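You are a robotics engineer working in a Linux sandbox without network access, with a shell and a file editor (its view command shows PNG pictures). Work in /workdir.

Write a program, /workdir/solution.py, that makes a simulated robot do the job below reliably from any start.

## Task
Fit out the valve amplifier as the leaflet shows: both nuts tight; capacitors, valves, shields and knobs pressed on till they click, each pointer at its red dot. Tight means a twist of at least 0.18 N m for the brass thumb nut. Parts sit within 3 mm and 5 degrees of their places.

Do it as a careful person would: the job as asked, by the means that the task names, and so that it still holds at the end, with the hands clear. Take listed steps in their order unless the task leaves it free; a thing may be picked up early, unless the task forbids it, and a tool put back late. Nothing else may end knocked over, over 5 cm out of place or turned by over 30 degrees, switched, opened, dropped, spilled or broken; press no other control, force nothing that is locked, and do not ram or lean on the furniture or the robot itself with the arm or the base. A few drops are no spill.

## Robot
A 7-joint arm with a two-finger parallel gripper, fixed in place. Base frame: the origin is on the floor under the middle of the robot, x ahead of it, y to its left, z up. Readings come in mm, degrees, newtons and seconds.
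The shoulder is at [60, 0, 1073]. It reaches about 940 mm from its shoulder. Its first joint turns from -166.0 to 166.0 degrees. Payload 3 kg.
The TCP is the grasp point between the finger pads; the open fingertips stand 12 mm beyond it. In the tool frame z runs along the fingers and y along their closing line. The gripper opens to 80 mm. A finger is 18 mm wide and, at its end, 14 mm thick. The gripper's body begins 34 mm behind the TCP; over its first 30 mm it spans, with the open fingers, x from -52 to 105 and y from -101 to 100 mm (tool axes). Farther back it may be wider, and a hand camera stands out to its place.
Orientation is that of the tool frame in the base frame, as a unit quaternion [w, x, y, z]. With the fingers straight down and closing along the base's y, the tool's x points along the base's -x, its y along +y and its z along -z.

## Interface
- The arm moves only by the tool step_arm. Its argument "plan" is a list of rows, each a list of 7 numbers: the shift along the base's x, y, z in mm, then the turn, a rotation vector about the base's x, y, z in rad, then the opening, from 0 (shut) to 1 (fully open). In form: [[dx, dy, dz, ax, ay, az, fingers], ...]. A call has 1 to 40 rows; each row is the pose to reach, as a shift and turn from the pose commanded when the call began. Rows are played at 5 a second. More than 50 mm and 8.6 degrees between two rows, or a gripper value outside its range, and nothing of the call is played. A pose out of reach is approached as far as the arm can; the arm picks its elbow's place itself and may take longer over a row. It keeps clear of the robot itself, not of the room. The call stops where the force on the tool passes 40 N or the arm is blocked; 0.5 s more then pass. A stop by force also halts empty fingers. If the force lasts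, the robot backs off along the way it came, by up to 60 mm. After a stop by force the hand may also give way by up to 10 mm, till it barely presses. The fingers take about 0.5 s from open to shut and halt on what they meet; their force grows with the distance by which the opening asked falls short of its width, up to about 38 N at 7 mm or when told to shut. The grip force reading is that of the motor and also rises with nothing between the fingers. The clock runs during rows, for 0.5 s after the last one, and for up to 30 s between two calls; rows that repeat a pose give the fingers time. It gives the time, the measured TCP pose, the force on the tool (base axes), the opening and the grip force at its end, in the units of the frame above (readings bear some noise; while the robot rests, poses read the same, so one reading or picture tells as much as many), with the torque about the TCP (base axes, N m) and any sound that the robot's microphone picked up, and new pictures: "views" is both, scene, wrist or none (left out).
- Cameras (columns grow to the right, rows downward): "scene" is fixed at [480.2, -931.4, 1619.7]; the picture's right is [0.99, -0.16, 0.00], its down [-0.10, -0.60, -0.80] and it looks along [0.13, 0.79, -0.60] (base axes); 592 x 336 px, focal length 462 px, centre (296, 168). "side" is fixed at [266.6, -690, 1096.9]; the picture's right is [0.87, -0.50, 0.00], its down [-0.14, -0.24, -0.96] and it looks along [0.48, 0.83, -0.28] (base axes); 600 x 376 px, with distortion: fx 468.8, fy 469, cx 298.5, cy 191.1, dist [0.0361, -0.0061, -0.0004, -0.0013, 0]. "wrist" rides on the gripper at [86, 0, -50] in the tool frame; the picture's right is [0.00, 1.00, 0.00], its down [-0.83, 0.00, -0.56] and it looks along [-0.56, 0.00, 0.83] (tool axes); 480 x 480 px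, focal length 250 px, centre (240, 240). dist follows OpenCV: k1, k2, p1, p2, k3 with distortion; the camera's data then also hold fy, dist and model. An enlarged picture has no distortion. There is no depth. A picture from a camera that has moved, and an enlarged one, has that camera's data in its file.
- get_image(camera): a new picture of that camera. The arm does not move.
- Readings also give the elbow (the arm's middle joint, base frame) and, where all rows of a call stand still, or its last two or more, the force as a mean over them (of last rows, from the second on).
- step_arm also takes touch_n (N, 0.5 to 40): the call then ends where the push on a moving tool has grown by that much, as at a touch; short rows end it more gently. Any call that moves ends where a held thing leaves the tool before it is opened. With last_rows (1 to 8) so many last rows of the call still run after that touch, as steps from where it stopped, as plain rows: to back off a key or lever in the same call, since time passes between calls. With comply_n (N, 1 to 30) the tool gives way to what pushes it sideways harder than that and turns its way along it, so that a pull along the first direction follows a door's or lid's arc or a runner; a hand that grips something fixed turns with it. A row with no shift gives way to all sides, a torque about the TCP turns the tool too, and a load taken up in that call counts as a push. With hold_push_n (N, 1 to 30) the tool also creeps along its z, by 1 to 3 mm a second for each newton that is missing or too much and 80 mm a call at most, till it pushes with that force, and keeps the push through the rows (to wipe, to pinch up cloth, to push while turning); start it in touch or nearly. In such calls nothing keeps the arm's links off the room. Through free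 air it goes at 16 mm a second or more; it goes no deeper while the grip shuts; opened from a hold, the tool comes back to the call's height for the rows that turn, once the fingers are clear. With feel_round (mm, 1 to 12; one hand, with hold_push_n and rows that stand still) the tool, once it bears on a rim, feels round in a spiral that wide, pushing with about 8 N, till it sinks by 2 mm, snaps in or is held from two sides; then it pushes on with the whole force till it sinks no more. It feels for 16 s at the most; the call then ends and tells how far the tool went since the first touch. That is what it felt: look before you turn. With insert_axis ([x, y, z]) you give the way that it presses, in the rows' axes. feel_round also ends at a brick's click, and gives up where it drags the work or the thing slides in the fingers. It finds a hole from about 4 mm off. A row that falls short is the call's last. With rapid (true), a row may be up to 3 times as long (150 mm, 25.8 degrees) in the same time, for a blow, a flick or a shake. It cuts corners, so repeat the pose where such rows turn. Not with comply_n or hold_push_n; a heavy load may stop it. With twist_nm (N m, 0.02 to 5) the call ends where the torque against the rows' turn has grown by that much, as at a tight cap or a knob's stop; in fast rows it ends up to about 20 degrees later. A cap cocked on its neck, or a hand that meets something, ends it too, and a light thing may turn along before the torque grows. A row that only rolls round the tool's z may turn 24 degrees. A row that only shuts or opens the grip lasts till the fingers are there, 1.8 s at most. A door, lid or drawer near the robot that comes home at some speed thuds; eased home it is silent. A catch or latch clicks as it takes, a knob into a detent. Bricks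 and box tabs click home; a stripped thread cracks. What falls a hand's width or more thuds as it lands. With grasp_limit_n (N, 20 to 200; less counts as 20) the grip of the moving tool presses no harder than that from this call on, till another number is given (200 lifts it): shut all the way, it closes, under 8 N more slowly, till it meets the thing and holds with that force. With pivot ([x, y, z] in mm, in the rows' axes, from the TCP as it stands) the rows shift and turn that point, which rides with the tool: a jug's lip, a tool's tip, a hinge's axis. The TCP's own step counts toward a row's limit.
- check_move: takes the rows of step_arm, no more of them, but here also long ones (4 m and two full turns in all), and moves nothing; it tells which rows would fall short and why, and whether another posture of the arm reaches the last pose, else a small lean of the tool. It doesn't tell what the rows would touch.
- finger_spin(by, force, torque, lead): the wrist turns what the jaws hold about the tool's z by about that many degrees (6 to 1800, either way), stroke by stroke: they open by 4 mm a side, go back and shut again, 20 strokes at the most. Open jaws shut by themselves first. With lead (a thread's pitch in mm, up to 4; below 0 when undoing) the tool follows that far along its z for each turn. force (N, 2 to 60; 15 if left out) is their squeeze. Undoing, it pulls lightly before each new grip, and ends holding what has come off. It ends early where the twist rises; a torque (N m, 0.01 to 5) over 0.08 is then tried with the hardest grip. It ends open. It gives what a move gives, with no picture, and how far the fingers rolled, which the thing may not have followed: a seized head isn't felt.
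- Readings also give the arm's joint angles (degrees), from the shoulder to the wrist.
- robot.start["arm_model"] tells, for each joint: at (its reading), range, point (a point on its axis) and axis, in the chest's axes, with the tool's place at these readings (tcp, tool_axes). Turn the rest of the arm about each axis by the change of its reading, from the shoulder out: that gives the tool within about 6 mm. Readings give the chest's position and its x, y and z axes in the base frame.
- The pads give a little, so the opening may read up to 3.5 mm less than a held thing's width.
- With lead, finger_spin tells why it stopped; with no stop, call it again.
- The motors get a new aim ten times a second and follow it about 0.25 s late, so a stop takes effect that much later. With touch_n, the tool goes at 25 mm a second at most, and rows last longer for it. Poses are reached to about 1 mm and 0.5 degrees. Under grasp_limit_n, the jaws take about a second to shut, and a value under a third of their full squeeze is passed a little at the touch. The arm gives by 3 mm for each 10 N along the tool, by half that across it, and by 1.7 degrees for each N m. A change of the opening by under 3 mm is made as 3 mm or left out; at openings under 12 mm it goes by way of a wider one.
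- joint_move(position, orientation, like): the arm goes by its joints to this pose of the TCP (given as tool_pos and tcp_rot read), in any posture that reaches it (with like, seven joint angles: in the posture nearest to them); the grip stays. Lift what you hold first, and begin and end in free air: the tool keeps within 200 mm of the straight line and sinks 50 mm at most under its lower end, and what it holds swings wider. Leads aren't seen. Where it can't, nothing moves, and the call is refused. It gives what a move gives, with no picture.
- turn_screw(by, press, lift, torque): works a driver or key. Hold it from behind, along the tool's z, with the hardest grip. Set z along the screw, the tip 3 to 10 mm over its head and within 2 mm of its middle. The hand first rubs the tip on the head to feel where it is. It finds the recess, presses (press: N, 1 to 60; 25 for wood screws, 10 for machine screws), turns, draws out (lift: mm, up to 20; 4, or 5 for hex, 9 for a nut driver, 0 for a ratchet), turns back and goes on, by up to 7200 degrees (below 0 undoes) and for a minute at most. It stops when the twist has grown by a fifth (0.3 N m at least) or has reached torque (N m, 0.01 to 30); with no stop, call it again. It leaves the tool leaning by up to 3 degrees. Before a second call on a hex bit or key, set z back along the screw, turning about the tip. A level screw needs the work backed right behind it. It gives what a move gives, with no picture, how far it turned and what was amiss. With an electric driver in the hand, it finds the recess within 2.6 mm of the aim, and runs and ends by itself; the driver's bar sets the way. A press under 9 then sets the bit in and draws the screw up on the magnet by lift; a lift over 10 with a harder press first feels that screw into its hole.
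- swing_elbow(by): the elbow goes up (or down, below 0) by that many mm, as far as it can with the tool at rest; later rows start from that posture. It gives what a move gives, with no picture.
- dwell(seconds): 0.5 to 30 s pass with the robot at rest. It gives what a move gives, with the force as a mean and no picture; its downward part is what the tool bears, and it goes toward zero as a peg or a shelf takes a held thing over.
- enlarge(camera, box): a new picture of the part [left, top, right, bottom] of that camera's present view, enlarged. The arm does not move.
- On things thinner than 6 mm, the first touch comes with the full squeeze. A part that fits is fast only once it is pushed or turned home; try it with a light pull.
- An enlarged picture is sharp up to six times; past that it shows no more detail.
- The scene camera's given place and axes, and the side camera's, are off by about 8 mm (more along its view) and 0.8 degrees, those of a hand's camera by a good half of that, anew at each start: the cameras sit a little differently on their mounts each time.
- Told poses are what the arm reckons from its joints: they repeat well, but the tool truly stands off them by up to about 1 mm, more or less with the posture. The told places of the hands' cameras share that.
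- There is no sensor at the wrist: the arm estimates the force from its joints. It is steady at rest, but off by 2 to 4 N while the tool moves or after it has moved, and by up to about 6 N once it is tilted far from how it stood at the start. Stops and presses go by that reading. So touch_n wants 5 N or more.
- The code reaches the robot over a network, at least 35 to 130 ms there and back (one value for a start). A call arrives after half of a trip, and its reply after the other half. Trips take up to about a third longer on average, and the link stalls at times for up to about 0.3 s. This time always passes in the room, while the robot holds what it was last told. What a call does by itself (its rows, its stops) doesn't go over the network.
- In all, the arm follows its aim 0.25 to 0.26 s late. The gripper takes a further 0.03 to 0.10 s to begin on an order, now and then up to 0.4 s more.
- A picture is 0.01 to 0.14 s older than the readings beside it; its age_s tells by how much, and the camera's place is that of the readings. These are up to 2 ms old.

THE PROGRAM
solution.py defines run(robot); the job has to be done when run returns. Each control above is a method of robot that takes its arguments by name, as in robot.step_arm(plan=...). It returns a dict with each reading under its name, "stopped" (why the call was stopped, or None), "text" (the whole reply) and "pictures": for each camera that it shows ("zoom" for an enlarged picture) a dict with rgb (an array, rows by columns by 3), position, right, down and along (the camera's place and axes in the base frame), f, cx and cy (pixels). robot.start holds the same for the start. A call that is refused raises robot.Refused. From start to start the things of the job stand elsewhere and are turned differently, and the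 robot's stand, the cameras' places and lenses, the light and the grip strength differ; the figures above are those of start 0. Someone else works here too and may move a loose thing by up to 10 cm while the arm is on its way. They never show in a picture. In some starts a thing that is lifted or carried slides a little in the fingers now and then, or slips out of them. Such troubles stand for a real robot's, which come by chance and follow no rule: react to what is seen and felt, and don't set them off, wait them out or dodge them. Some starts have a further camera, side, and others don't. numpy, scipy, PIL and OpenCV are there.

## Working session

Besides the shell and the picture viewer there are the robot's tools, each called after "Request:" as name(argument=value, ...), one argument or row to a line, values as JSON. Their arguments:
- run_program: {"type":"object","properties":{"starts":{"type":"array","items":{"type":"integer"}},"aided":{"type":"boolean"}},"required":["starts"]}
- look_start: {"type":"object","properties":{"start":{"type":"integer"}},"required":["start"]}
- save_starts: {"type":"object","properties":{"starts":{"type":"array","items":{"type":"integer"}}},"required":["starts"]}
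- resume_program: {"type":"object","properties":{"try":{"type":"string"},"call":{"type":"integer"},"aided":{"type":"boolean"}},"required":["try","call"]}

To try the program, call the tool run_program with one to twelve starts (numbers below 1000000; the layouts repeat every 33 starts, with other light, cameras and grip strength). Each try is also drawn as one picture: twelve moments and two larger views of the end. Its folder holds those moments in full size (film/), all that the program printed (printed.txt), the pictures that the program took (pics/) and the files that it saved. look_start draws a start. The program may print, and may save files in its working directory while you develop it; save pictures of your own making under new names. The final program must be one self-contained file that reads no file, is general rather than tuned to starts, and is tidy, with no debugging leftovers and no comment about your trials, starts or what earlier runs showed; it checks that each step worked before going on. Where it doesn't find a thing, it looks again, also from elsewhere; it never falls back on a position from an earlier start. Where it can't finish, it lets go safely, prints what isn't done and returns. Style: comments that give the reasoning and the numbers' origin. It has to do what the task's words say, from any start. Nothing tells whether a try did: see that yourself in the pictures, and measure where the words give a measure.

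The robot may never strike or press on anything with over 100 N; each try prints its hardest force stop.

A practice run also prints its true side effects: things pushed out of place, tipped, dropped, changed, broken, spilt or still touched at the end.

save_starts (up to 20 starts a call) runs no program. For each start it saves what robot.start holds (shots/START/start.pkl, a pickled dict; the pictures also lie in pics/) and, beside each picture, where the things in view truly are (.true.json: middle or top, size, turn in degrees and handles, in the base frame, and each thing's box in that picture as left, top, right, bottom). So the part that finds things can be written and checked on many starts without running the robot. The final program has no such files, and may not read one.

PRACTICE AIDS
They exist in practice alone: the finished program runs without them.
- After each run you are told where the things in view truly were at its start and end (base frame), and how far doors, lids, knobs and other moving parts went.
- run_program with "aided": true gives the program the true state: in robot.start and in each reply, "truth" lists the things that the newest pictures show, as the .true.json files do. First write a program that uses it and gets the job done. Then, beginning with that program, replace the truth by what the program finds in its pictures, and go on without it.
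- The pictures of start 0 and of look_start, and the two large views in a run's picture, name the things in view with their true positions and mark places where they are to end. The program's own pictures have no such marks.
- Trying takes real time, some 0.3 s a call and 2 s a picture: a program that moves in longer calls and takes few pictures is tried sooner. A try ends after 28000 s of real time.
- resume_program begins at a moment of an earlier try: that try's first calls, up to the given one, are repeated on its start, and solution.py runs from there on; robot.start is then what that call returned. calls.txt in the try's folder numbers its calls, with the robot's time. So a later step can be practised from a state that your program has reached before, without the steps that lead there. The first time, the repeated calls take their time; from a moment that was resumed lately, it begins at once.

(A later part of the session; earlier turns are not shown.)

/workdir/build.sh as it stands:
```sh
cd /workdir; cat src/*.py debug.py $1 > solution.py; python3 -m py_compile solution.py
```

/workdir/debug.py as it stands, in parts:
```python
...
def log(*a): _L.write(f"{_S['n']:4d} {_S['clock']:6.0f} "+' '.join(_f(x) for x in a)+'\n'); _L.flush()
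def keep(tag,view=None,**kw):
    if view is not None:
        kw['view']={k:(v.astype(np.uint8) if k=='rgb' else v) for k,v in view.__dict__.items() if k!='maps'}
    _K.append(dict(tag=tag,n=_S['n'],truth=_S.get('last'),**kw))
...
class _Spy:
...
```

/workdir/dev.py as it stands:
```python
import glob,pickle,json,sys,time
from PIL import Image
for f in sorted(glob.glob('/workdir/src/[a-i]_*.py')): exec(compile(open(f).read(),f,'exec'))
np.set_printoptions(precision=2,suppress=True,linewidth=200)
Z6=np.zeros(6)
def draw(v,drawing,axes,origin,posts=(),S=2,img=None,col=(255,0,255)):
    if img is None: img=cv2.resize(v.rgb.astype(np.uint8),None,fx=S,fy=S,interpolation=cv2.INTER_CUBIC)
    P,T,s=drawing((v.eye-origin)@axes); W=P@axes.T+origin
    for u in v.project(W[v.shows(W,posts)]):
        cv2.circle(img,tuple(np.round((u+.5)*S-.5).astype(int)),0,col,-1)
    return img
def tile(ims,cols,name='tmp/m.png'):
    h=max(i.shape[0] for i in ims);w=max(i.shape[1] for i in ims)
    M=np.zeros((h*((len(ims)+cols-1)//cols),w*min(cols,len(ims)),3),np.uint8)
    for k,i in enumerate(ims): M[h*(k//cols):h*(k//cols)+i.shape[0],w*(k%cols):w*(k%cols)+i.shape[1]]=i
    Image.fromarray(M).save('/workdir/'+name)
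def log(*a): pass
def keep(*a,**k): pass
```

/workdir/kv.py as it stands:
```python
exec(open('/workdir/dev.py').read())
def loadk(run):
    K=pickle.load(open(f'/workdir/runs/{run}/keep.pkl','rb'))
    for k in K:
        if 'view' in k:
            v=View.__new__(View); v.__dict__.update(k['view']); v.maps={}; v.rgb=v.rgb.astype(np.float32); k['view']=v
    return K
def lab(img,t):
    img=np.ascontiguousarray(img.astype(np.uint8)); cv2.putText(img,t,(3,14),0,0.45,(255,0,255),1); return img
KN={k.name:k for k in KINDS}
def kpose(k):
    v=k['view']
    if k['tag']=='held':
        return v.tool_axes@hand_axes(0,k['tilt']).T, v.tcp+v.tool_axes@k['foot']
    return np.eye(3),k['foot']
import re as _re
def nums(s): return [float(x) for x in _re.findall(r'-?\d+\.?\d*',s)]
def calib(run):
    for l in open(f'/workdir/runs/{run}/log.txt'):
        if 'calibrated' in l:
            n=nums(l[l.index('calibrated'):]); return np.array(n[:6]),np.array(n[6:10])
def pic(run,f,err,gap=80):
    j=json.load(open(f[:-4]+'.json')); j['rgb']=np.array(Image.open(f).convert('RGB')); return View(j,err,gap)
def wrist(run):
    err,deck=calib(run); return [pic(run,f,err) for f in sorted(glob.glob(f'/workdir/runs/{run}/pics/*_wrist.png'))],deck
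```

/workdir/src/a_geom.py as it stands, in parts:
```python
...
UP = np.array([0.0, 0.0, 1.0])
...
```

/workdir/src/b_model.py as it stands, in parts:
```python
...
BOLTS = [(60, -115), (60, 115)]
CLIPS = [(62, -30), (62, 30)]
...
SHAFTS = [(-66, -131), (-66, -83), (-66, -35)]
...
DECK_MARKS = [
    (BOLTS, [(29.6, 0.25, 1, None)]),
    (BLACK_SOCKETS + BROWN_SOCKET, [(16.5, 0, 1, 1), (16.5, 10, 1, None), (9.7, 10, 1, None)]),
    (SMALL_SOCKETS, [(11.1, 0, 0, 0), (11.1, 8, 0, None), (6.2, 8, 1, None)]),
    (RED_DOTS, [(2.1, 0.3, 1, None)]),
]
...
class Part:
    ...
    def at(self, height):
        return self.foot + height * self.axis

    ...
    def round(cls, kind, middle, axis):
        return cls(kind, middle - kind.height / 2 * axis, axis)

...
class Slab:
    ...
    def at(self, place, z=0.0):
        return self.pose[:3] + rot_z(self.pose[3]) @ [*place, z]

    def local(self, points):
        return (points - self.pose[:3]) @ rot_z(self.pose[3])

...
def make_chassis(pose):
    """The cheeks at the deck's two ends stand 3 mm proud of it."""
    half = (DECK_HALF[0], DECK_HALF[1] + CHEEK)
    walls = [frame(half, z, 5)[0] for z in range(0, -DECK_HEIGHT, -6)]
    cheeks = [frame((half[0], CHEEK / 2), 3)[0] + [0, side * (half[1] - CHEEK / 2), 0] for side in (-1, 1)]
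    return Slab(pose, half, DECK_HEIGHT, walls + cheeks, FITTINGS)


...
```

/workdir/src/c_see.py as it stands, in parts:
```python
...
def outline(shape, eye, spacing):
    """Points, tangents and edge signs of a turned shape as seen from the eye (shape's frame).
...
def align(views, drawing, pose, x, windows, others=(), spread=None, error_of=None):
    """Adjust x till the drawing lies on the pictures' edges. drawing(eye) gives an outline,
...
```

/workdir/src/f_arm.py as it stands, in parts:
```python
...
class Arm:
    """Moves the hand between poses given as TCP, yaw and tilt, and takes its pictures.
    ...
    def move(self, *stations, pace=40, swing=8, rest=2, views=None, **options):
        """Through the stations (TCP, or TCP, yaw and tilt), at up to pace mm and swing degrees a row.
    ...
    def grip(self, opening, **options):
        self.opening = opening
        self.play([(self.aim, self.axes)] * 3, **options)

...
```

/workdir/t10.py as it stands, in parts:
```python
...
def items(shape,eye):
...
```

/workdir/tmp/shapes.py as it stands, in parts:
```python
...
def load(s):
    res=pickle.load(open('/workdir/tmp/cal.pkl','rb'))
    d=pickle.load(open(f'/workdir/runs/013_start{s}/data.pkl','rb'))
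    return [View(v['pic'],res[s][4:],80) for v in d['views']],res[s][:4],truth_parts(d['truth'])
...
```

View /workdir/tmp/m.png

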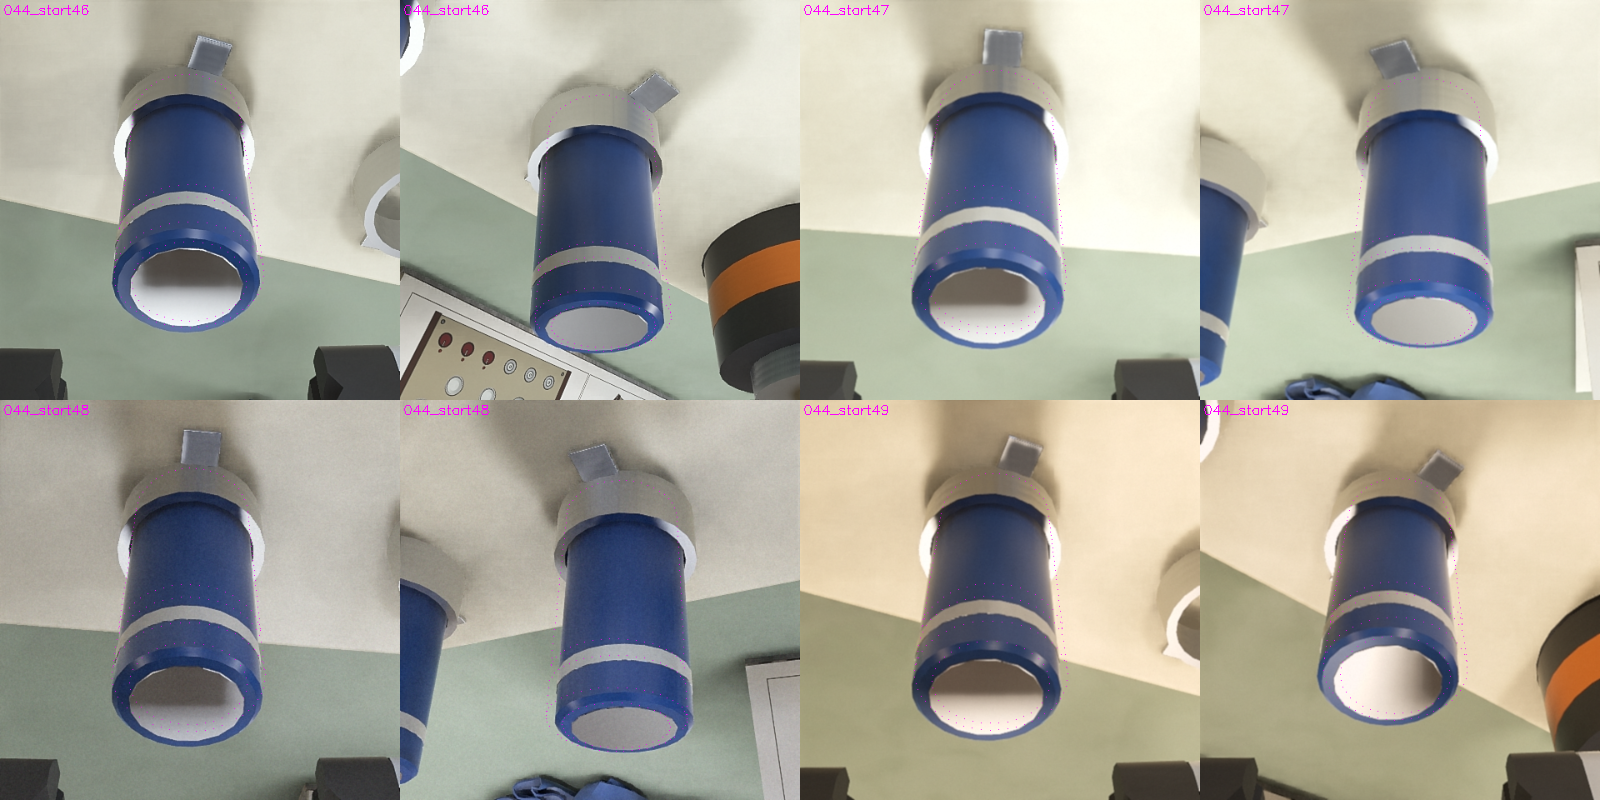

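```bash
cd /workdir; cat > tmp/cp3.py <<'E'
exec(open('/workdir/kv.py').read())
import collections
seen=collections.defaultdict(list)
for d in sorted(glob.glob('/workdir/runs/0*/keep.pkl')):
    run=d.split('/')[-2]
    try: K=pickle.load(open(d,'rb'))
    except Exception: continue
    T=[k['truth'] for k in K if k.get('truth')]
    if not T: continue
    t=T[-1]
    if run.startswith('017'): print(t[:3])
    ch=[x for x in t if 'chassis' in x['name']]
    if not ch: continue
    print(run,len(t), {k:v for k,v in ch[0].items() if k!='box'}) if run.startswith('02') else 0
E
python3 tmp/cp3.py | cut -c1-700 | head; cat > tmp/cp4.py <<'E'
exec(open('/workdir/kv.py').read())
for run in ['044_start46','044_start47','044_start48','044_start49','044_start50','044_start51']:
    V,deck=wrist(run); V=V[1:8]; ch=make_chassis(deck); o=[]
    V=[v for v in V if align([v],deck_drawing,level_pose,deck,(1,))[1]>0.6]
    for pl in CLIPS:
        best=None
        for ro,ri in ((15.2,12.9),):
          shape=[(ro,0,None,None),(ro,12,0,None),(ri,12,0,None)]
          for dx in (0,1,2,3,4):
            x,sh=align(V,lambda e:outline(shape,e,1.5),lambda x:(np.eye(3),x),ch.at((pl[0]+dx,pl[1])),(2,1,1),spread=[3,3,.1])
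            if best is None or sh>best[0]: best=(sh,ch.local(x))
        o.append(best)
    print(run,len(V),o)
E
python3 tmp/cp4.py
```

```text
[{'name': 'amplifier chassis', 'centre': [611.0, 170.0, 794.0], 'size': [344.0, 204.0, 109.0], 'yaw': -90.0, 'tilt': 0, 'foot_top_z': [740.0, 849.0]}, {'name': 'ring transformer', 'centre': [670.0, 55.0, 810.0], 'size': [58.0, 58.0, 36.0], 'yaw': -47.0, 'tilt': 0, 'foot_top_z': [792.0, 828.0]}, {'name': 'clamp disc', 'centre': [670.0, 55.0, 832.0], 'size': [40.0, 40.0, 8.0], 'yaw': -119.0, 'tilt': 0, 'foot_top_z': [828.0, 836.0]}]
[{'name': 'amplifier chassis', 'centre': [684.0, 111.0, 794.0], 'size': [344.0, 204.0, 109.0], 'yaw': -84.0, 'tilt': 0, 'foot_top_z': [740.0, 849.0]}, {'name': 'ring transformer', 'centre': [757.0, 3.0, 810.0], 'size': [58.0, 58.0, 36.0], 'yaw': -73.0, 'tilt': 0, 'foot_top_z': [792.0, 828.0]}, {'name': 'clamp disc', 'centre': [757.0, 3.0, 832.0], 'size': [40.0, 40.0, 8.0], 'yaw': -40.0, 'tilt': 0, 'foot_top_z': [828.0, 836.0]}]
[{'name': 'amplifier chassis', 'centre': [667.0, 13.0, 794.0], 'size': [344.0, 204.0, 109.0], 'yaw': -90.0, 'tilt': 0, 'foot_top_z': [740.0, 849.0]}, {'name': 'ring transformer', 'centre': [728.0, -101.0, 810.0], 'size': [58.0, 58.0, 36.0], 'yaw': -81.0, 'tilt': 0, 'foot_top_z': [792.0, 828.0]}, {'name': 'clamp disc', 'centre': [728.0, -102.0, 832.0], 'size': [40.0, 40.0, 8.0], 'yaw': -165.0, 'tilt': 0, 'foot_top_z': [828.0, 836.0]}]
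[{'name': 'amplifier chassis', 'centre': [601.0, 64.0, 794.0], 'size': [344.0, 204.0, 109.0], 'yaw': -93.0, 'tilt': 0, 'foot_top_z': [740.0, 849.0]}, {'name': 'ring transformer', 'centre': [655.0, -53.0, 810.0], 'size': [58.0, 58.0, 36.0], 'yaw': -78.0, 'tilt': 0, 'foot_top_z': [792.0, 828.0]}, {'name': 'clamp disc', 'centre': [656.0, -53.0, 832.0], 'size': [40.0, 40.0, 8.0], 'yaw': -55.0, 'tilt': 0, 'foot_top_z': [828.0, 836.0]}]
021_start5 16 {'name': 'amplifier chassis', 'centre': [601.0, 64.0, 794.0], 'size': [344.0, 204.0, 109.0], 'yaw': -93.0, 'tilt': 0, 'foot_top_z': [740.0, 849.0]}
022_start10 16 {'name': 'amplifier chassis', 'centre': [685.0, 110.0, 794.0], 'size': [344.0, 204.0, 109.0], 'yaw': -84.0, 'tilt': 0, 'foot_top_z': [740.0, 849.0]}
023_start1 16 {'name': 'amplifier chassis', 'centre': [611.0, 171.0, 794.0], 'size': [344.0, 204.0, 109.0], 'yaw': -90.0, 'tilt': 0, 'foot_top_z': [740.0, 849.0]}
025_start1 16 {'name': 'amplifier chassis', 'centre': [611.0, 171.0, 794.0], 'size': [344.0, 204.0, 109.0], 'yaw': -90.0, 'tilt': 0, 'foot_top_z': [740.0, 849.0]}
026_start1 16 {'name': 'amplifier chassis', 'centre': [611.0, 171.0, 794.0], 'size': [344.0, 204.0, 109.0], 'yaw': -90.0, 'tilt': 0, 'foot_top_z': [740.0, 849.0]}
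027_start0 16 {'name': 'amplifier chassis', 'centre': [697.0, 122.0, 794.0], 'size': [344.0, 204.0, 109.0], 'yaw': -91.0, 'tilt': 0, 'foot_top_z': [740.0, 849.0]}
044_start46 7 [(0.938949938949939, array([ 64.03, -30.01,  -0.  ])), (0.9267399267399268, array([63.99, 29.96, -0.01]))]
044_start47 7 [(0.8681318681318682, array([ 64.03, -30.12,  -0.05])), (0.8717948717948718, array([64.11, 29.9 , -0.01]))]
044_start48 7 [(0.9316239316239316, array([ 64.02, -30.03,  -0.03])), (0.9304029304029304, array([64.  , 29.98, -0.04]))]
044_start49 7 [(0.9267399267399268, array([ 64.01, -29.97,   0.02])), (0.8791208791208791, array([63.98, 30.14,  0.01]))]
044_start50 7 [(0.8901098901098901, array([ 63.98, -30.05,   0.02])), (0.8192918192918193, array([63.97, 29.93, -0.  ]))]
044_start51 7 [(0.9242979242979243, array([ 63.96, -30.01,   0.01])), (0.9218559218559218, array([63.97, 29.98, -0.02]))]
```

```bash
cd /workdir; cat > tmp/cp5.py <<'E'
exec(open('/workdir/kv.py').read())
import collections
o=collections.defaultdict(list)
for run in ['044_start46','044_start47','044_start48','044_start49','044_start50','044_start51']:
    V,deck=wrist(run); V=V[1:7]; ch=make_chassis(deck)
    for places,shape in DECK_MARKS+[(SHAFTS,[(3,0,None,0),(3,17,0,None)]),(BOLTS,[(3,0,None,0),(3,57,0,None)])]:
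      for pl in places:
        x,sh=align(V,lambda e:outline(shape,e,1),lambda x:(np.eye(3),x),ch.at(pl),(2,1,1),spread=[3,3,.1])
        o[pl,shape[0][0]].append(np.r_[ch.local(x)[:2]-pl,sh])
for k,v in o.items(): print(k,np.median(v,0),np.std(v,0))
E
python3 tmp/cp5.py; for s in 46 49 50 51; do echo == $s; cat runs/044_start$s/printed.txt; done; grep -B8 -A12 "arm was stopped" runs/044_start46/log.txt | cut -c1-200
```

```text
((60, -115), 29.6) [ 0.03 -0.02  0.98] [0.06 0.16 0.02]
((60, 115), 29.6) [ 0.   -0.08  0.98] [0.03 0.15 0.01]
((-4, -75), 16.5) [ 0.03 -0.01  0.9 ] [0.04 0.06 0.02]
((-4, 0), 16.5) [-0.01 -0.03  0.9 ] [0.01 0.05 0.01]
((-4, 75), 16.5) [-0.01 -0.05  0.85] [0.02 0.08 0.  ]
((-66, 19), 11.1) [0.01 0.02 0.92] [0.02 0.03 0.04]
((-66, 72), 11.1) [-0.02  0.01  0.94] [0.02 0.06 0.06]
((-66, 125), 11.1) [-0.02  0.03  0.93] [0.05 0.12 0.08]
((-47.6, -131), 2.1) [-0.02 -0.01  0.97] [0.06 0.11 0.01]
((-47.6, -83), 2.1) [-0.02 -0.01  0.97] [0.05 0.06 0.02]
((-47.6, -35), 2.1) [-0.04 -0.    0.97] [0.05 0.05 0.01]
((-66, -131), 3) [0.   0.1  0.65] [0.12 0.16 0.06]
((-66, -83), 3) [ 0.05 -0.1   0.65] [0.17 0.24 0.06]
((-66, -35), 3) [0.16 0.03 0.74] [0.19 0.26 0.09]
((60, -115), 3) [-0.01  0.08  0.85] [0.12 0.11 0.05]
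((60, 115), 3) [-0.12 -0.06  0.82] [0.13 0.24 0.05]
== 46
Trouble: the capacitor doesn't go onto its fitting.
Trouble: the capacitor doesn't go onto its fitting.
Trouble: the arm was stopped on its way (stopped in row 5: the force on the tool passed its limit at 40 N (the readings are from after the stop)).
Trouble: the fingers shut to 30.0 mm, not on a small valve.
The amplifier is fitted out.
== 49
Trouble: the capacitor doesn't go onto its fitting.
Trouble: the shield clings to the fingers.
The amplifier is fitted out.
== 50
Trouble: the arm was stopped on its way (stopped in row 5: the held thing left the tool).
The amplifier is fitted out.
== 51
Trouble: the arm was stopped on its way (stopped in row 5: the held thing left the tool).
The amplifier is fitted out.
 208    923 opened 0.00 -0.29 0
 212    929 seat power valve [ 0.89  0.39 -0.48] 0.76 0.65
 212    929 DONE power valve (-4, -75)
 212    929 plan power valve 14.56 45.26 0
 214    934 close power valve [628.96 480.01 744.39] [ 1.14 -0.93  0.04] 0.63 0.63
 216    939 down [ 0.21 -0.14 -0.38] None
 217    940 gripped 28.00 43.90 [-1.3, 0.7, 0.9]
 217    940 bring 14.56 20.74 None
 218    942 TROUBLE the arm was stopped on its way (stopped in row 5: the force on the tool passed its limit at 40 N (the readings are from after the stop))
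 218    942 SURVEY [629.82 480.85 785.71]
 221    954 tray [595.06 479.49 744.48  -0.13] 0.92
 221    954 known rectifier [627.25 552.55 744.34] 1.70 0.63 0.82
 221    954 known shield [491.84 480.43 744.34] 1.18 0.94 0.99
 221    954 known shield [492.15 408.24 744.34] 0.77 0.95 0.98
 221    954 known shield [491.53 552.34 744.34] 1.70 0.95 0.99
 221    954 known small valve [557.9  480.38 744.34] 1.28 0.70 0.72
 221    954 known small valve [558.39 410.15 744.34] 1.10 0.65 0.71
 221    954 known small valve [557.31 550.45 744.34] 0.89 0.58 0.67
 221    954 candidates power valve [(0.52, [628.0, 480.0, 787.0], 0), (0.18, [734.0, 320.0, 781.0], 0), (0.15, [613.0, 351.0, 756.0], 90), (0.13, [569.0, 351.0, 756.0], 89), (0.13, [664.0, 353.0, 753.
 227    974 inspected power valve [629.82 480.85 785.71] 0.00 -> power valve [627.36 480.21 786.25] 1.76 27.50 0.48
 227    974    shown 1.00 sunk 0.00
```

```bash
cd /workdir; grep -E "^(215|216|217|218|219) " runs/044_start46/raw.txt | cut -c1-700;  awk '$1>=227 && $1<=330' runs/044_start46/log.txt | grep -vE "known|relaxed|candidates" | cut -c1-150
```

```text
215 935.3 step_arm {} [629.8, 479.1, 846.9] F[-1.1, -0.1, 0.4] T[0.07, -0.17, 0.04] g42.0 j[31.2, 51.4, 12.4, 74.6, -12.0, 55.5, 0.9] []
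216 938.6 step_arm {'touch_n': 7} [630.3, 478.8, 806.0] F[-1.3, 1.1, 1.1] T[-0.14, -0.15, -0.05] g42.0 j[31.6, 55.6, 11.8, 73.5, -12.5, 52.5, 1.0] []
217 940.0 step_arm {} [630.4, 478.8, 806.1] F[-1.3, 0.7, 0.9] T[-0.15, -0.15, -0.04] g28.0 j[31.6, 55.5, 11.8, 73.5, -12.5, 52.5, 1.0] []
218 941.5 step_arm {'views': 'wrist'} [630.9, 479.9, 838.4] F[-0.6, -0.1, 1.0] T[0.02, -0.11, -0.01] g12.9 j[31.3, 52.4, 12.2, 74.3, -12.1, 54.6, 0.9] ['stops so far: 1, the hardest at 40 N', 'stopped in row 5: the force on the tool passed its limit at 40 N (the readings are from after the stop); the commanded pose is now the measured one']
219 946.1 step_arm {'views': 'wrist'} [614.1, 489.3, 1006.5] F[-2.1, 0.2, -0.6] T[0.09, -0.2, -0.03] g0.0 j[40.5, 38.7, 1.4, 71.5, -1.0, 69.7, 71.8] ['stops so far: 1, the hardest at 40 N']
 227    974 inspected power valve [629.82 480.85 785.71] 0.00 -> power valve [627.36 480.21 786.25] 1.76 27.50 0.48
 227    974    shown 1.00 sunk 0.00
 233    998 inspected power valve [734.35 319.82 780.97] 0.00 -> power valve [717.56 312.26 770.97] 33.39 -29.61 0.18
 233    998    shown 0.17 sunk 0.76
 239   1020 inspected power valve [612.55 350.8  755.76] 90.44 -> power valve [609.17 349.28 752.11] 89.30 -0.48 0.21
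 239   1020    shown 0.88 sunk 0.00
 239   1020 plan power valve 14.56 45.24 0
 241   1035 close power valve [628.23 481.07 744.52] [0.87 0.86 0.03] 0.63 0.63
 243   1039 down [ 0.65  0.1  -0.02] None
 244   1041 gripped 28.00 44.00 [-1.7, 2.2, 0.4]
 244   1041 bring 14.56 20.74 None
 245   1049 deck [ 0.64 -0.05 -0.14  0.01] 0.91
 247   1054 lowered 7.08 [-2.2, 0.3, 1.4] stopped in row 6: the force on the tool changed by as much as was asked; the commanded pose now lies on the 
 250   1074 felt 2 5.38 False [-1.8, 4.0, 1.5] ['chest position: [0.1, 0.1, 1073.2]', 'chest axes: [[1.0, 0.0, 0.0], [0.0, 1.0, -0.0001], [0.0, 0.0001
 253   1078 pressed 0.58 True
 254   1080 opened 0.04 2.49 0
 258   1086 seat power valve [0.25 0.06 0.12] 0.76 0.71
 258   1086 DONE power valve (-4, 0)
 258   1086 plan rectifier 16.13 49.25 0
 260   1090 close rectifier [629.14 551.89 744.37] [ 1.89 -0.66  0.03] 0.56 0.83
 262   1096 down [-0.35 -0.22  0.02] None
 263   1097 gripped 34.70 44.30 [-1.1, 0.4, 1.0]
 263   1097 bring 16.13 27.38 None
 264   1105 deck [0.2  0.28 0.17 0.02] 0.94
 266   1110 lowered 8.62 [-1.5, 2.7, 2.2] stopped in row 6: the force on the tool changed by as much as was asked; the commanded pose now lies on the 
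 267   1119 felt 2 0.52 True [-3.0, -0.1, 2.8] ['heard: snap', 'stops so far: 1, the hardest at 40 N', 'stopped in row 8: it sank and bears again, or 
 268   1121 opened -0.04 0.85 0
 272   1128 seat rectifier [ 0.17 -0.38 -0.04] 0.68 0.54
 272   1128 DONE rectifier (-4, 75)
 272   1128 plan small valve 12.39 14.45 -5
 274   1132 close small valve [560.66 408.37 744.38] [ 2.27 -1.79  0.04] 0.82 0.69
 276   1137 down [-0.28 -0.4   0.53] None
 277   1138 gripped 19.90 43.70 [-1.1, 0.9, 1.5]
 277   1138 bring 12.39 4.43 None
 278   1146 deck [-0.2   0.09 -0.07 -0.03] 0.97
 280   1150 lowered 10.07 [-0.2, 2.1, 0.3] stopped in row 5: the force on the tool changed by as much as was asked; the commanded pose now lies on the
 281   1155 felt 2 1.97 True [-0.7, 1.3, 0.3] ['heard: snap', 'stops so far: 1, the hardest at 40 N', 'stopped in row 8: it sank and bears again, or i
 282   1156 opened 0.24 0.23 0
 286   1163 seat small valve [ 0.37  0.14 -0.17] 0.89 0.54
 286   1163 DONE small valve (-66, 19)
 286   1163 plan small valve 11.38 48.97 0
 288   1168 close small valve [560.79 480.54 744.39] [2.88 0.16 0.05] 0.82 0.81
 290   1173 down [ 0.59  0.14 -0.4 ] None
 291   1174 gripped 30.00 1.10 [-1.6, 0.9, 1.4]
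 292   1175 TROUBLE the fingers shut to 30.0 mm, not on a small valve
 292   1175 SURVEY [560.79 480.54 772.89]
 295   1188 tray [594.88 480.   744.45  -0.06] 0.94
 301   1213 inspected small valve [560.79 480.54 772.89] 0.00 -> small valve [560.72 479.75 769.52] 2.13 -146.03 0.81
 301   1213    shown 1.00 sunk 0.05
 301   1213 plan small valve 11.38 18.77 0
 303   1229 close small valve [560.26 479.93 741.02] [-0.46  0.18  0.  ] 0.70 0.96
 305   1234 down [ 0.52 -0.13  0.19] None
 306   1235 gripped 19.90 44.70 [-1.3, 0.3, 0.9]
 306   1235 bring 11.38 -40.47 None
 307   1243 deck [ 0.22 -0.14  0.19 -0.  ] 0.96
 309   1248 lowered 4.71 [-2.4, 0.0, 2.8] stopped in row 6: the force on the tool changed by as much as was asked; the commanded pose now lies on the 
 312   1252 pressed -2.99 True
 313   1254 opened 0.00 1.07 0
 317   1260 seat small valve [ 0.81 -0.19 -1.21] 0.92 0.32
 317   1260 DONE small valve (-66, 72)
 317   1260 plan small valve 19.21 42.90 0
 319   1266 close small valve [561.47 552.51 744.38] [4.16 2.06 0.04] 0.78 0.85
 321   1270 down [ 0.21  0.12 -0.36] None
 322   1271 gripped 19.90 44.50 [-1.1, 1.0, 1.8]
 322   1271 bring 19.51 94.21 None
 323   1280 deck [-0.94 -0.7  -0.03 -0.48] 0.75
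 325   1284 lowered 8.54 [-1.9, -1.7, 1.7] stopped in row 5: the force on the tool changed by as much as was asked; the commanded pose now lies on the
 326   1293 felt 2 0.75 True [-4.9, -1.3, 5.8] ['heard: snap', 'stops so far: 2, the hardest at 40 N', 'stopped in row 8: it sank and bears again, or 
 327   1295 opened -0.11 1.80 0
```

```bash
cd /workdir; awk '/plan shield/{f=1} /plan knob/{f=0} f' runs/044_start49/log.txt | grep -vE "known|relaxed|candidates" | sed 's/stopped in row.*got//; s/\["joints.*//' | cut -c1-130
```

```text
 248   1016 plan shield 10.88 47.60 0
 250   1020 close shield [447.05 352.54 745.14] [ 2.1  -1.4  -0.04] 0.98 0.82
 252   1024 down [ 0.16 -0.22 -0.05] None
 253   1026 gripped 25.10 33.40 [1.0, -1.6, -0.3]
 253   1026 bring 10.88 -7.21 None
 254   1033 deck [ 0.53 -0.47  0.1  -0.28] 0.89
 256   1039 lowered 7.82 [-0.1, -1.2, -1.3] stopped in row 18: the force on the tool passed its limit at 40 N (the readings are fr
 257   1042 felt 2 -0.47 True [0.4, -1.5, 0.5] ['heard: snap', 'stops so far: 1, the hardest at 40 N', 'stopped in row 8: it sank 
 258   1044 opened 3.44 6.09 0
 261   1051 CLINGS 35.70 [0.0, 0.4, -2.3] [-0.3  3.9 -0.3] True
 264   1056 opened 3.40 4.38 5
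 267   1062 CLINGS 35.30 [-0.5, 2.3, -2.4] [-0.9  2.5 -0.3] True
 270   1067 opened 3.41 6.73 8
 273   1074 CLINGS 35.70 [-1.4, 0.7, -1.8] [-1.6  1.1  0.1] True
 275   1077 TROUBLE the shield clings to the fingers
 276   1085 HEARD ['heard: pop', 'stops so far: 1, the hardest at 40 N']
 277   1086 off [-2.02  0.99  0.19] 0.27
 280   1094 set down [ 0.32 -0.29 -0.11] [0.4, -0.2, -0.5] 42.00
 281   1095 opened 0.00 0.02 0
 283   1099 CLINGS 25.10 [1.0, -1.1, -2.9] [ 0.2  0.  34.5] False
 286   1106 opened 0.04 -0.57 5
 290   1116 CLINGS 25.10 [1.7, -1.0, -2.9] [ 0.3  0.  35. ] False
 293   1122 opened 0.00 -1.29 8
 297   1132 CLINGS 25.10 [-0.1, 0.2, -2.3] [ 0.3 -0.1 34.2] False
 299   1138 bring 10.88 -7.25 None
 301   1148 deck [-0.48 -2.54  0.03 -0.08] 0.57
 303   1154 lowered 7.58 [-1.4, -1.3, 0.9]  False
 304   1160 felt 2 -0.22 True [2.8, -0.8, -1.8] ['heard: snap', 'stops so far: 1, the hardest at 40 N', 'stopped in row 8: it sank
 305   1162 opened 3.47 8.07 0
 308   1169 CLINGS 35.70 [1.3, 1.2, -0.7] [ 0.2  3.8 -0.1] True
 311   1173 opened 3.92 6.89 5
 314   1180 CLINGS 35.80 [0.4, 0.4, -2.7] [-0.4  3.2 -0.1] True
 317   1185 opened 3.14 4.30 8
 323   1197 seat shield [ 0.18 -1.32 -1.08] 0.10 0.84
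 323   1197 DONE shield (-66, 19)
 323   1197 plan shield 12.47 52.75 0
 325   1201 close shield [447.23 424.21 745.13] [ 0.9  -1.13 -0.05] 0.97 0.79
 327   1206 down [0.48 0.31 0.47] None
 328   1207 gripped 25.30 33.60 [-0.2, -0.5, 0.3]
 328   1207 bring 12.47 -51.75 None
 329   1216 deck [-0.69 -2.79  0.04 -0.1 ] 0.61
 331   1221 lowered 23.85 [-2.3, -2.9, -1.1]  False
 332   1232 felt 2 -0.45 True [-0.6, -1.9, 3.8] ['heard: snap', 'stops so far: 1, the hardest at 40 N', 'stopped in row 8: it sank
 333   1233 opened 1.54 4.68 0
 334   1234 CLINGS 34.90 [3.5, 0.8, -1.5] [1. 1. 0.] True
 335   1236 HEARD ['heard: pop', 'stops so far: 1, the hardest at 40 N']
 340   1244 opened 1.78 5.07 5
 343   1252 HEARD ['heard: pop', 'stops so far: 1, the hardest at 40 N']
 346   1255 seat shield [0.64 1.16 0.69] 0.17 0.02
 351   1266 pressed top 30 -0.65 True
 352   1268 off [1.3  0.08 1.55] 0.16
 352   1268 DONE shield (-66, 72)
 352   1268 plan shield 20.19 57.09 0
 354   1272 close shield [447.63 496.33 745.13] [ 0.28 -1.1  -0.05] 0.99 0.84
 356   1277 down [ 0.77 -0.01 -0.03] None
 357   1278 gripped 26.00 32.60 [-0.1, -1.3, -1.1]
 357   1278 bring 20.19 83.15 None
 358   1286 deck [-1.05 -0.06  0.   -0.01] 0.52
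 359   1290 chassis [544.44 104.61 792.49  -4.99] 0.54
 360   1293 chassis [551.15 103.8  781.7   -7.71] 0.39
 361   1297 chassis [586.22 341.33 788.55 -24.45] 0.20
 362   1301 chassis [543.83 103.97 792.95  -5.36] 0.56
 362   1301 bring 17.85 83.63 None
 363   1306 deck [-0.8  -1.17 -0.09 -0.22] 0.73
 365   1312 lowered 7.15 [0.5, -1.1, -0.7]  False
 366   1318 felt 2 -1.25 True [-4.3, -3.5, 4.4] ['heard: snap', 'stops so far: 1, the hardest at 40 N', 'stopped in row 8: it sank
 367   1320 opened -0.79 1.37 0
 371   1326 seat shield [ 0.42 -0.01 -0.4 ] 0.98 0.89
 371   1326 DONE shield (-66, 125)
```

```bash
cd /workdir; grep -E "^(25[5-9]|26[0-4]) " runs/044_start49/raw.txt | cut -c1-260; sed -n '255,260p' runs/044_start49/calls.txt | cut -c1-200; cat pr2.py; cat > tmp/e1.py <<'E'

def run(robot):
    R=_Spy(robot); arm=Arm(R); A=arm.axes.copy(); T=arm.tcp.copy()
    def st(t): print(t,'tcp',np.round((arm.tcp-T)@A,1),'F',np.round(np.array(arm.reply['wrist_force'])@A,1),'T',np.round(np.array(arm.reply['ft_torque'])@A,2),arm.gap,re.findall('heard.*',arm.reply['text']),(arm.reply['stopped'] or '')[:40])
    st('start'); arm.grip(35.8); st('open')
    for d in (3,6,9,12,15):
        arm.move(T-d*UP,pace=3); st(f'down {d}')
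    arm.move(T,pace=3,touch_n=12); st('back')
E
sh build.sh tmp/e1.py
```

```text
255 1035.3 step_arm {} [487.5, 136.8, 913.3] F[0.6, -0.5, -0.1] T[0.04, 0.07, 0.23] g25.1 j[6.2, -1.2, 11.6, 146.8, 0.3, 34.4, 24.9] []
256 1039.4 step_arm {'touch_n': 6} [488.0, 136.8, 855.3] F[-0.1, -1.2, -1.3] T[0.03, 0.04, 0.18] g25.1 j[6.4, 7.8, 10.8, 147.2, -3.6, 25.1, 27.7] ['stops so far: 1, the hardest at 40 N', 'stopped in row 18: the force on the tool passed its limit at 40 N (the r
257 1042.4 step_arm {'hold_push_n': 30, 'insert_axis': [0, 0, -1], 'feel_round': 2} [489.0, 136.7, 847.0] F[0.4, -1.5, 0.5] T[-0.05, 0.1, 0.08] g25.1 j[7.3, 9.4, 9.9, 146.6, -5.9, 24.8, 29.7] ['the tool went since the first touch: [0.9, -0.2, -7.9]', 'heard: s
258 1044.0 step_arm {} [488.7, 140.2, 846.8] F[0.9, 6.0, -1.6] T[0.08, 0.23, -0.01] g34.9 j[7.5, 9.5, 10.0, 146.5, -6.1, 24.8, 30.1] ['stops so far: 1, the hardest at 40 N']
259 1048.3 step_arm {} [488.9, 140.7, 846.7] F[-5.4, -0.4, 6.8] T[0.1, 0.05, 0.11] g35.8 j[7.9, 9.6, 9.7, 146.2, -6.6, 25.1, 30.6] ['stops so far: 1, the hardest at 40 N']
260 1049.7 step_arm {} [488.7, 140.1, 846.7] F[-0.7, 6.3, -2.0] T[0.14, -0.02, 0.13] g34.9 j[7.7, 9.5, 9.8, 146.5, -6.2, 24.9, 30.1] ['stops so far: 1, the hardest at 40 N']
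261 1050.8 step_arm {'touch_n': 7} [488.7, 140.6, 846.7] F[0.0, 0.4, -2.3] T[0.21, 0.02, 0.23] g35.7 j[7.8, 9.5, 9.8, 146.4, -6.3, 24.8, 30.2] ['stops so far: 1, the hardest at 40 N', "stopped in row 3: the force on the tool changed by as much as was asked; th
262 1052.2 step_arm {} [487.9, 135.6, 847.1] F[-1.4, -11.2, 0.3] T[0.18, 0.05, 0.14] g25.1 j[7.4, 9.2, 9.6, 146.8, -6.1, 24.8, 29.8] ['stops so far: 1, the hardest at 40 N']
263 1054.2 step_arm {'touch_n': 7} [487.9, 135.6, 847.1] F[-1.5, -3.1, -0.7] T[0.21, 0.09, 0.1] g25.1 j[7.3, 9.2, 9.7, 146.8, -5.8, 24.7, 29.4] ['stops so far: 1, the hardest at 40 N']
264 1055.5 step_arm {} [488.1, 139.0, 846.8] F[-1.0, 4.5, -2.5] T[0.26, -0.01, 0.07] g35.0 j[7.6, 9.4, 9.9, 146.6, -5.9, 24.8, 29.7] ['stops so far: 1, the hardest at 40 N']
255 1035.3 s step_arm
256 1039.4 s step_arm
257 1042.4 s step_arm
258 1044.0 s step_arm
259 1048.3 s step_arm
260 1049.7 s step_arm
# usage: pr2.py run call [extra code file] -> builds a solution that resumes from that checkpoint
import pickle,sys,os,numpy as np
run,n=sys.argv[1],int(sys.argv[2]); CP=pickle.load(open(f'/workdir/runs/{run}/cp.pkl','rb'))
n=max(k for k in CP if k<=n)
def L(x):
    if isinstance(x,np.ndarray): return x.tolist()
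    if isinstance(x,(list,tuple)): return [L(y) for y in x]
    if isinstance(x,dict): return {k:L(v) for k,v in x.items()}
    return x
code=f"_C={L(CP[n])!r}\n"+(open(sys.argv[3]).read() if len(sys.argv)>3 else '')+'''
def _run(robot):
    job=restore(robot,_C)
    globals().get('_exp',Job.do_rest)(job)
'''
open('/workdir/tmp/x.py','w').write(code); os.system('sh /workdir/build.sh tmp/x.py'); off=len(open(f'/workdir/runs/{run}/calls.txt').readlines())-len(open(f'/workdir/runs/{run}/raw.txt').readlines()); print('resume at',n+off,'fitted',len(CP[n]['fitted']))
```

Request:
resume_program(
  try="044_start49",
  call=257,
)

```text
start 49: the program ran to its end; ended at 1053 s after 7 calls; force stops 1, the hardest at 40 N; side effects: va shield2 is still touched; picture: runs/045_start49/film.png
truly, at the start (base frame, mm): amplifier chassis middle [552.0, 110.0, 794.0], turned -97.0 degrees; ring transformer middle [630.0, -167.0, 763.0], turned -89.0 degrees; clamp disc middle [550.0, -169.0, 749.0], turned -89.0 degrees; ring transformer middle [632.0, -271.0, 763.0], turned -89.0 degrees; clamp disc middle [552.0, -273.0, 749.0], turned -89.0 degrees; small valve middle [514.0, 496.0, 773.0], turned -90.0 degrees; valve shield middle [446.0, 497.0, 776.0], turned -90.0 degrees; small valve middle [513.0, 424.0, 773.0], turned -90.0 degrees; valve shield middle [445.0, 425.0, 776.0], turned -90.0 degrees; small valve middle [513.0, 352.0, 773.0], turned -90.0 degrees; valve shield middle [445.0, 353.0, 776.0], turned -90.0 degrees; rectifier valve middle [582.0, 496.0, 791.0], turned -90.0 degrees; power valve middle [581.0, 424.0, 786.0], turned -90.0 degrees; power valve middle [581.0, 352.0, 786.0], turned -90.0 degrees; can capacitor middle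 [650.0, 496.0, 770.0], turned -90.0 degrees; can capacitor middle [649.0, 352.0, 770.0], turned -90.0 degrees
truly, at the end (base frame, mm): amplifier chassis middle [551.0, 109.0, 794.0], turned -97.0 degrees; ring transformer middle [596.0, -13.0, 810.0], turned -64.0 degrees; clamp disc middle [596.0, -12.0, 832.0], turned -39.0 degrees; ring transformer middle [625.0, 216.0, 810.0], turned -32.0 degrees; clamp disc middle [624.0, 215.0, 832.0], turned -28.0 degrees; small valve middle [500.0, 241.0, 822.0], turned -49.0 degrees; valve shield middle [446.0, 497.0, 776.0], turned -90.0 degrees; small valve middle [494.0, 189.0, 822.0], turned 171.0 degrees; valve shield middle [445.0, 425.0, 776.0], turned -90.0 degrees; small valve middle [487.0, 136.0, 822.0], turned -102.0 degrees; valve shield middle [488.0, 136.0, 823.0], turned -144.0 degrees; rectifier valve middle [556.0, 184.0, 840.0], turned -111.0 degrees; power valve middle [547.0, 110.0, 835.0], turned -117.0 degrees; power valve middle [538.0, 35.0, 835.0], turned -131.0 degrees; can capacitor middle [618.0, 131.0, 817.0], turned -94.0 degrees; can capacitor middle [611.0, 72.0, 817.0], turned -87.0 degrees
start tcp [0. 0. 0.] F [-0.6 -1.4 -0.5] T [ 0.06  0.09 -0.08] 25.1 ['heard: snap'] stopped in row 8: it sank and bears agai
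open tcp [0.6 3.8 0.1] F [-0.   6.   1.5] T [-0.06  0.25 -0.  ] 34.9 [] 
down 3 tcp [0.5 3.9 0.2] F [ 2.2  4.4 -5.6] T [ 0.04  0.32 -0.01] 35.0 [] 
down 6 tcp [0.5 3.9 0.2] F [  5.    3.6 -13.1] T [0.14 0.38 0.02] 35.1 [] 
down 9 tcp [0.5 3.9 0.3] F [  7.3   2.8 -20.4] T [0.26 0.43 0.06] 35.3 [] 
down 12 tcp [0.5 4.  0.3] F [  9.8   2.  -27.9] T [0.37 0.51 0.07] 35.4 [] 
down 15 tcp [0.4 4.  0.4] F [ 11.8   1.2 -35.3] T [0.49 0.56 0.08] 35.6 [] 
back tcp [0.5 3.8 0.1] F [-0.   5.3  1.2] T [-0.08  0.24  0.02] 34.9 []
```

```bash
cd /workdir; cat > tmp/cl.py <<'E'
import glob,re,pickle,numpy as np
def nums(s): return [float(x) for x in re.findall(r'-?\d+\.?\d*',s)]
rows=[]
for f in sorted(glob.glob('/workdir/runs/0*/log.txt')):
    run=f.split('/')[-2]; L=open(f).read().split('\n'); tray=None
    for i,l in enumerate(L):
        if ' tray [' in l:
            n=nums(l[l.index('tray'):])
            if n[1]>200: tray=n[3]
        if ' plan shield' in l:
            n=nums(l[l.index('plan'):]); seg=[]
            for m in L[i+1:]:
                if ' plan ' in m or 'DONE' in m: break
                seg.append(m)
            g=[nums(m[m.index('gripped'):])[:2] for m in seg if 'gripped' in m]
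            c=[nums(m[m.index('close'):])[:3] for m in seg if 'close' in m]
            if g and tray is not None: rows.append((run,n[1],n[2],tray,g[0],any('CLING' in m or 'clings' in m for m in seg),c[0] if c else None,any('TROUBLE' in m for m in seg)))
for r in sorted(rows,key=lambda r:(r[1]-r[3])%45):
    print(r[0],'rel %.1f'%(r[1]-r[3]),'m45 %.1f'%((r[1]-r[3])%45),'m30 %.1f'%((r[1]-r[3])%30),'tilt',r[2],r[4],'CLING' if r[5] else '', 'T' if r[7] else '', r[6][1]>200 if r[6] else '')
E
python3 tmp/cl.py; ls runs | sed -n '25,70p' | tr '\n' ' '
```

```text
027_start10 rel 47.1 m45 2.1 m30 17.1 tilt 0.0 [25.4, 20.2]   True
044_start50 rel 47.3 m45 2.3 m30 17.3 tilt 0.0 [25.2, 38.5]   True
027_start5 rel 48.0 m45 3.0 m30 18.0 tilt 0.0 [25.0, 19.4]   True
044_start49 rel 48.3 m45 3.3 m30 18.3 tilt 0.0 [25.1, 33.4] CLING T True
044_start46 rel 48.4 m45 3.4 m30 18.4 tilt 0.0 [25.5, 44.2]   True
044_start51 rel 48.8 m45 3.8 m30 18.8 tilt 0.0 [25.5, 41.8]   True
044_start48 rel 49.0 m45 4.0 m30 19.0 tilt 0.0 [25.0, 41.1]   True
027_start10 rel 51.6 m45 6.6 m30 21.6 tilt 0.0 [25.9, 19.1]   True
044_start50 rel 51.8 m45 6.8 m30 21.8 tilt 0.0 [25.7, 39.1]   True
027_start5 rel 52.7 m45 7.7 m30 22.7 tilt 0.0 [25.4, 19.4]   True
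044_start46 rel 53.1 m45 8.1 m30 23.1 tilt 0.0 [25.8, 44.2]   True
044_start49 rel 53.4 m45 8.4 m30 23.4 tilt 0.0 [25.3, 33.6] CLING  True
044_start46 rel 57.1 m45 12.1 m30 27.1 tilt 0.0 [26.0, 44.1]   True
044_start49 rel 57.8 m45 12.8 m30 27.8 tilt 0.0 [26.0, 32.6]   True
044_start51 rel -16.5 m45 28.5 m30 13.5 tilt 0.0 [25.9, 41.7]   False
044_start47 rel 30.0 m45 30.0 m30 0.0 tilt 0.0 [26.1, 42.3]   True
027_start2 rel 32.6 m45 32.6 m30 2.6 tilt 0.0 [25.6, 18.4]   True
044_start51 rel -11.8 m45 33.1 m30 18.1 tilt 0.0 [25.5, 41.7]   False
044_start47 rel 36.0 m45 36.0 m30 6.0 tilt 0.0 [25.8, 41.9]   True
027_start2 rel 38.8 m45 38.8 m30 8.8 tilt -5.0 [25.6, 18.8]  T True
027_start2 rel 38.9 m45 38.9 m30 8.9 tilt -5.0 [25.1, 17.9]  T True
044_start48 rel 39.0 m45 39.0 m30 9.0 tilt 0.0 [25.7, 40.7]   True
044_start47 rel 41.2 m45 41.2 m30 11.2 tilt 0.0 [25.5, 41.9]   True
027_start10 rel 41.9 m45 41.9 m30 11.9 tilt 0.0 [25.4, 18.3]   True
027_start0 rel 42.0 m45 42.0 m30 12.0 tilt 0.0 [24.9, 17.9]  T True
044_start50 rel 42.1 m45 42.1 m30 12.1 tilt 0.0 [25.5, 38.5]   True
027_start5 rel 42.3 m45 42.3 m30 12.3 tilt 0.0 [25.4, 19.4]   True
044_start48 rel 44.3 m45 44.3 m30 14.3 tilt 0.0 [24.7, 40.8] CLING  True
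016_start0 017_start1 017_start10 017_start2 017_start5 018_start2 019_start2 020_start2 021_start5 022_start10 023_start1 024_start1 025_start1 026_start1 027_start0 027_start10 027_start2 027_start5 028_start0 029_start0 030_start0 031_start0 032_start0 033_start0 034_start5 035_start5 036_start0 037_start5 038_start5 039_start0 040_start0 041_start5 042_start0 043_start5 044_start46 044_start47 044_start48 044_start49 044_start50 044_start51 045_start49 
```

```bash
cd /workdir; for r in 028_start0 029_start0 030_start0 031_start0 032_start0 033_start0 034_start5 035_start5 036_start0 037_start5 038_start5; do echo "== $r $(wc -l < runs/$r/log.txt)"; awk '/^def _exp/{f=1} /^def _run\(robot\)/{f=0} f' runs/$r/solution.py | cut -c1-170 | head -14; done | head -130
```

```text
== 028_start0 46
def _exp(job):
    arm,scene,lk=job.arm,job.scene,job.lookout
    for place in SHIELD.places:
        job.bring(place,job.take(SHIELD,place)); job.put_on()
        for g in (31,36,41,46,51):
            arm.grip(g); log('open',g,arm.gap,arm.reply['wrist_force'],arm.tcp,arm.reply['gripper_force'])
            keep('open',view=arm.zoom(scene.seated(SHIELD,place).corners(25)))
        scene.hold=None
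        arm.move(arm.aim+35*UP,pace=5,touch_n=8)
        v,seen=lk.seat_look(SHIELD,place)
        if not seen: return
        job.press_top(scene.seated(SHIELD,place)); scene.fitted.append((SHIELD,place))

== 029_start0 6
def _exp(job):
    arm,scene,lk=job.arm,job.scene,job.lookout
    place=SHIELD.places[0]
    for g in (36,41,46,52,60):
        arm.grip(g); log('open',g,arm.gap,arm.reply['wrist_force'],arm.tcp,arm.reply['gripper_force'])
        keep('open',view=arm.zoom(scene.seated(SHIELD,place).corners(25)))
    arm.move(arm.aim+35*UP,pace=5,touch_n=8)
    keep('open',view=arm.zoom(scene.seated(SHIELD,place).corners(35)))
    lk.seat_look(SHIELD,place)

== 030_start0 9
def _exp(job):
    arm,scene,lk=job.arm,job.scene,job.lookout
    place=SHIELD.places[0]
    p0=arm.aim.copy(); x=arm.axes[:,0]; yaw=arm.yaw
    def shot(t):
        log(t,arm.gap,arm.reply['wrist_force'],arm.tcp-p0,arm.reply['ft_torque'])
        keep('open',t=t,view=arm.zoom(scene.seated(SHIELD,place).corners(25)))
    for d in (4,8,-4,-8,0):
        arm.move(p0+d*x,pace=2); shot(f'x{d}')
    for a in (20,-20,0):
        arm.move((p0,yaw+a,0),swing=4); shot(f'yaw{a}')
    arm.move(arm.aim+10*UP,pace=5,touch_n=8); shot('up')

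== 031_start0 8
def _exp(job):
    arm,scene,lk=job.arm,job.scene,job.lookout
    place=SHIELD.places[0]
    p0=arm.aim.copy(); x=arm.axes[:,0]; yaw=arm.yaw
    def shot(t):
        log(t,arm.gap,arm.reply['wrist_force'],arm.tcp-p0,arm.reply['ft_torque'],arm.clicked)
        keep('open',t=t,view=arm.zoom(scene.seated(SHIELD,place).corners(25)))
    arm.grip(0,grasp_limit_n=200); shot('shut')
    arm.press(30); shot('pressed')
    arm.grip(31); shot('31')
    arm.grip(36); shot('36')
    arm.grip(42); shot('42')
    for k in range(3):
        arm.move(arm.aim+4*UP,pace=2); shot('up')
== 032_start0 3
def _exp(job):
    arm,scene,lk=job.arm,job.scene,job.lookout
    p0=arm.aim.copy(); x=arm.axes[:,0]; yaw=arm.yaw
    def shot(t):
        log(t,arm.gap,arm.reply['wrist_force'],arm.tcp-p0,arm.reply['ft_torque'],arm.clicked)
        keep('open',t=t,view=arm.zoom(Part(SHIELD,p0-55*UP).corners(15)))
    shot('as is')
    arm.grip(36); shot('36')
    arm.move(arm.aim+8*UP,pace=2); shot('up')

== 033_start0 3
def _exp(job):
    arm,scene,lk=job.arm,job.scene,job.lookout
    p0=arm.aim.copy(); x=arm.axes[:,0]; yaw=arm.yaw
    def shot(t):
        log(t,arm.gap,arm.reply['wrist_force'],arm.tcp-p0,arm.reply['ft_torque'],arm.clicked)
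        keep('open',t=t,view=arm.zoom(Part(SHIELD,p0-55*UP).corners(15)))
    shot('as is')
    arm.grip(36); shot('36')
    arm.move(arm.aim+8*UP,pace=2); shot('up')

== 034_start5 27
def _exp(job):
    arm,scene,lk=job.arm,job.scene,job.lookout
    for kind,aside,n in ((KNOB,0,30),(DISC,0,30),(TRANSFORMER,0,20),(SHIELD,5.5,40),(SHIELD,0,40)):
        part,yaw0,tilt=job.choose(kind,kind.places[0])
        arm.opening=jaws_for(kind)
        lk.go_over(part.at(kind.height+30),yaw0,tilt); lk.close_look(part)
        out=[]
        for i in range(n):
            yaw=yaw0+((i*0.618034)%1-0.5)*24
            tcp=part.at(kind.grip)-aside*hand_axes(yaw,0)[:,0]
            arm.move((tcp,yaw,tilt),pace=10)
            arm.grip(0,grasp_limit_n=20 if kind is SHIELD else 200); g=arm.gap
            arm.grip(jaws_for(kind)); F=arm.reply['wrist_force']
            arm.move(tcp+4*UP,pace=4)
== 035_start5 7
def _exp(job):
    arm,scene,lk=job.arm,job.scene,job.lookout
    for kind,aside,n in ((KNOB,5.5,80),(SHIELD,5.5,80),(DISC,0,48),(TRANSFORMER,0,32),(NUT,0,64)):
        part,yaw0,tilt=job.choose(kind,kind.places[0])
        arm.opening=jaws_for(kind)
        lk.go_over(part.at(kind.height+30),yaw0,tilt); lk.close_look(part)
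        out=[]
        for i in range(n):
            yaw=yaw0+((i*0.618034)%1-0.5)*24
            tcp=part.at(kind.grip)-aside*hand_axes(yaw,0)[:,0]
            arm.move((tcp,yaw,tilt),pace=10,swing=8,rest=1)
            arm.grip(0,grasp_limit_n=200); out.append(arm.gap)
            arm.grip(jaws_for(kind))
            if i%8<7: continue
== 036_start0 7
def _exp(job):
    arm,scene,lk=job.arm,job.scene,job.lookout
    place=SHIELD.places[0]
    p0=arm.aim.copy(); x=arm.axes[:,0]; y=arm.axes[:,1]; yaw=arm.yaw
    def shot(t):
        log(t,arm.gap,arm.reply['wrist_force'],(arm.tcp-p0)@arm.axes,arm.reply['ft_torque'])
        keep('open',t=t,view=arm.zoom(scene.seated(SHIELD,place).corners(12)))
    for d in (-8,-11,-14,-17,-5,0):
        arm.move(p0+d*y,pace=2); shot(f'y{d}')
    arm.move(arm.aim+8*UP,pace=5,touch_n=8); shot('up')

== 037_start5 12
def _exp(job):
    trial(job,KNOB,80,gentle) and trial(job,SHIELD,60,gentle)

== 038_start5 4
def _exp(job):
    trial(job,SHIELD,120,tilt=10) and trial(job,KNOB,90,tilt=10,every=2)
```

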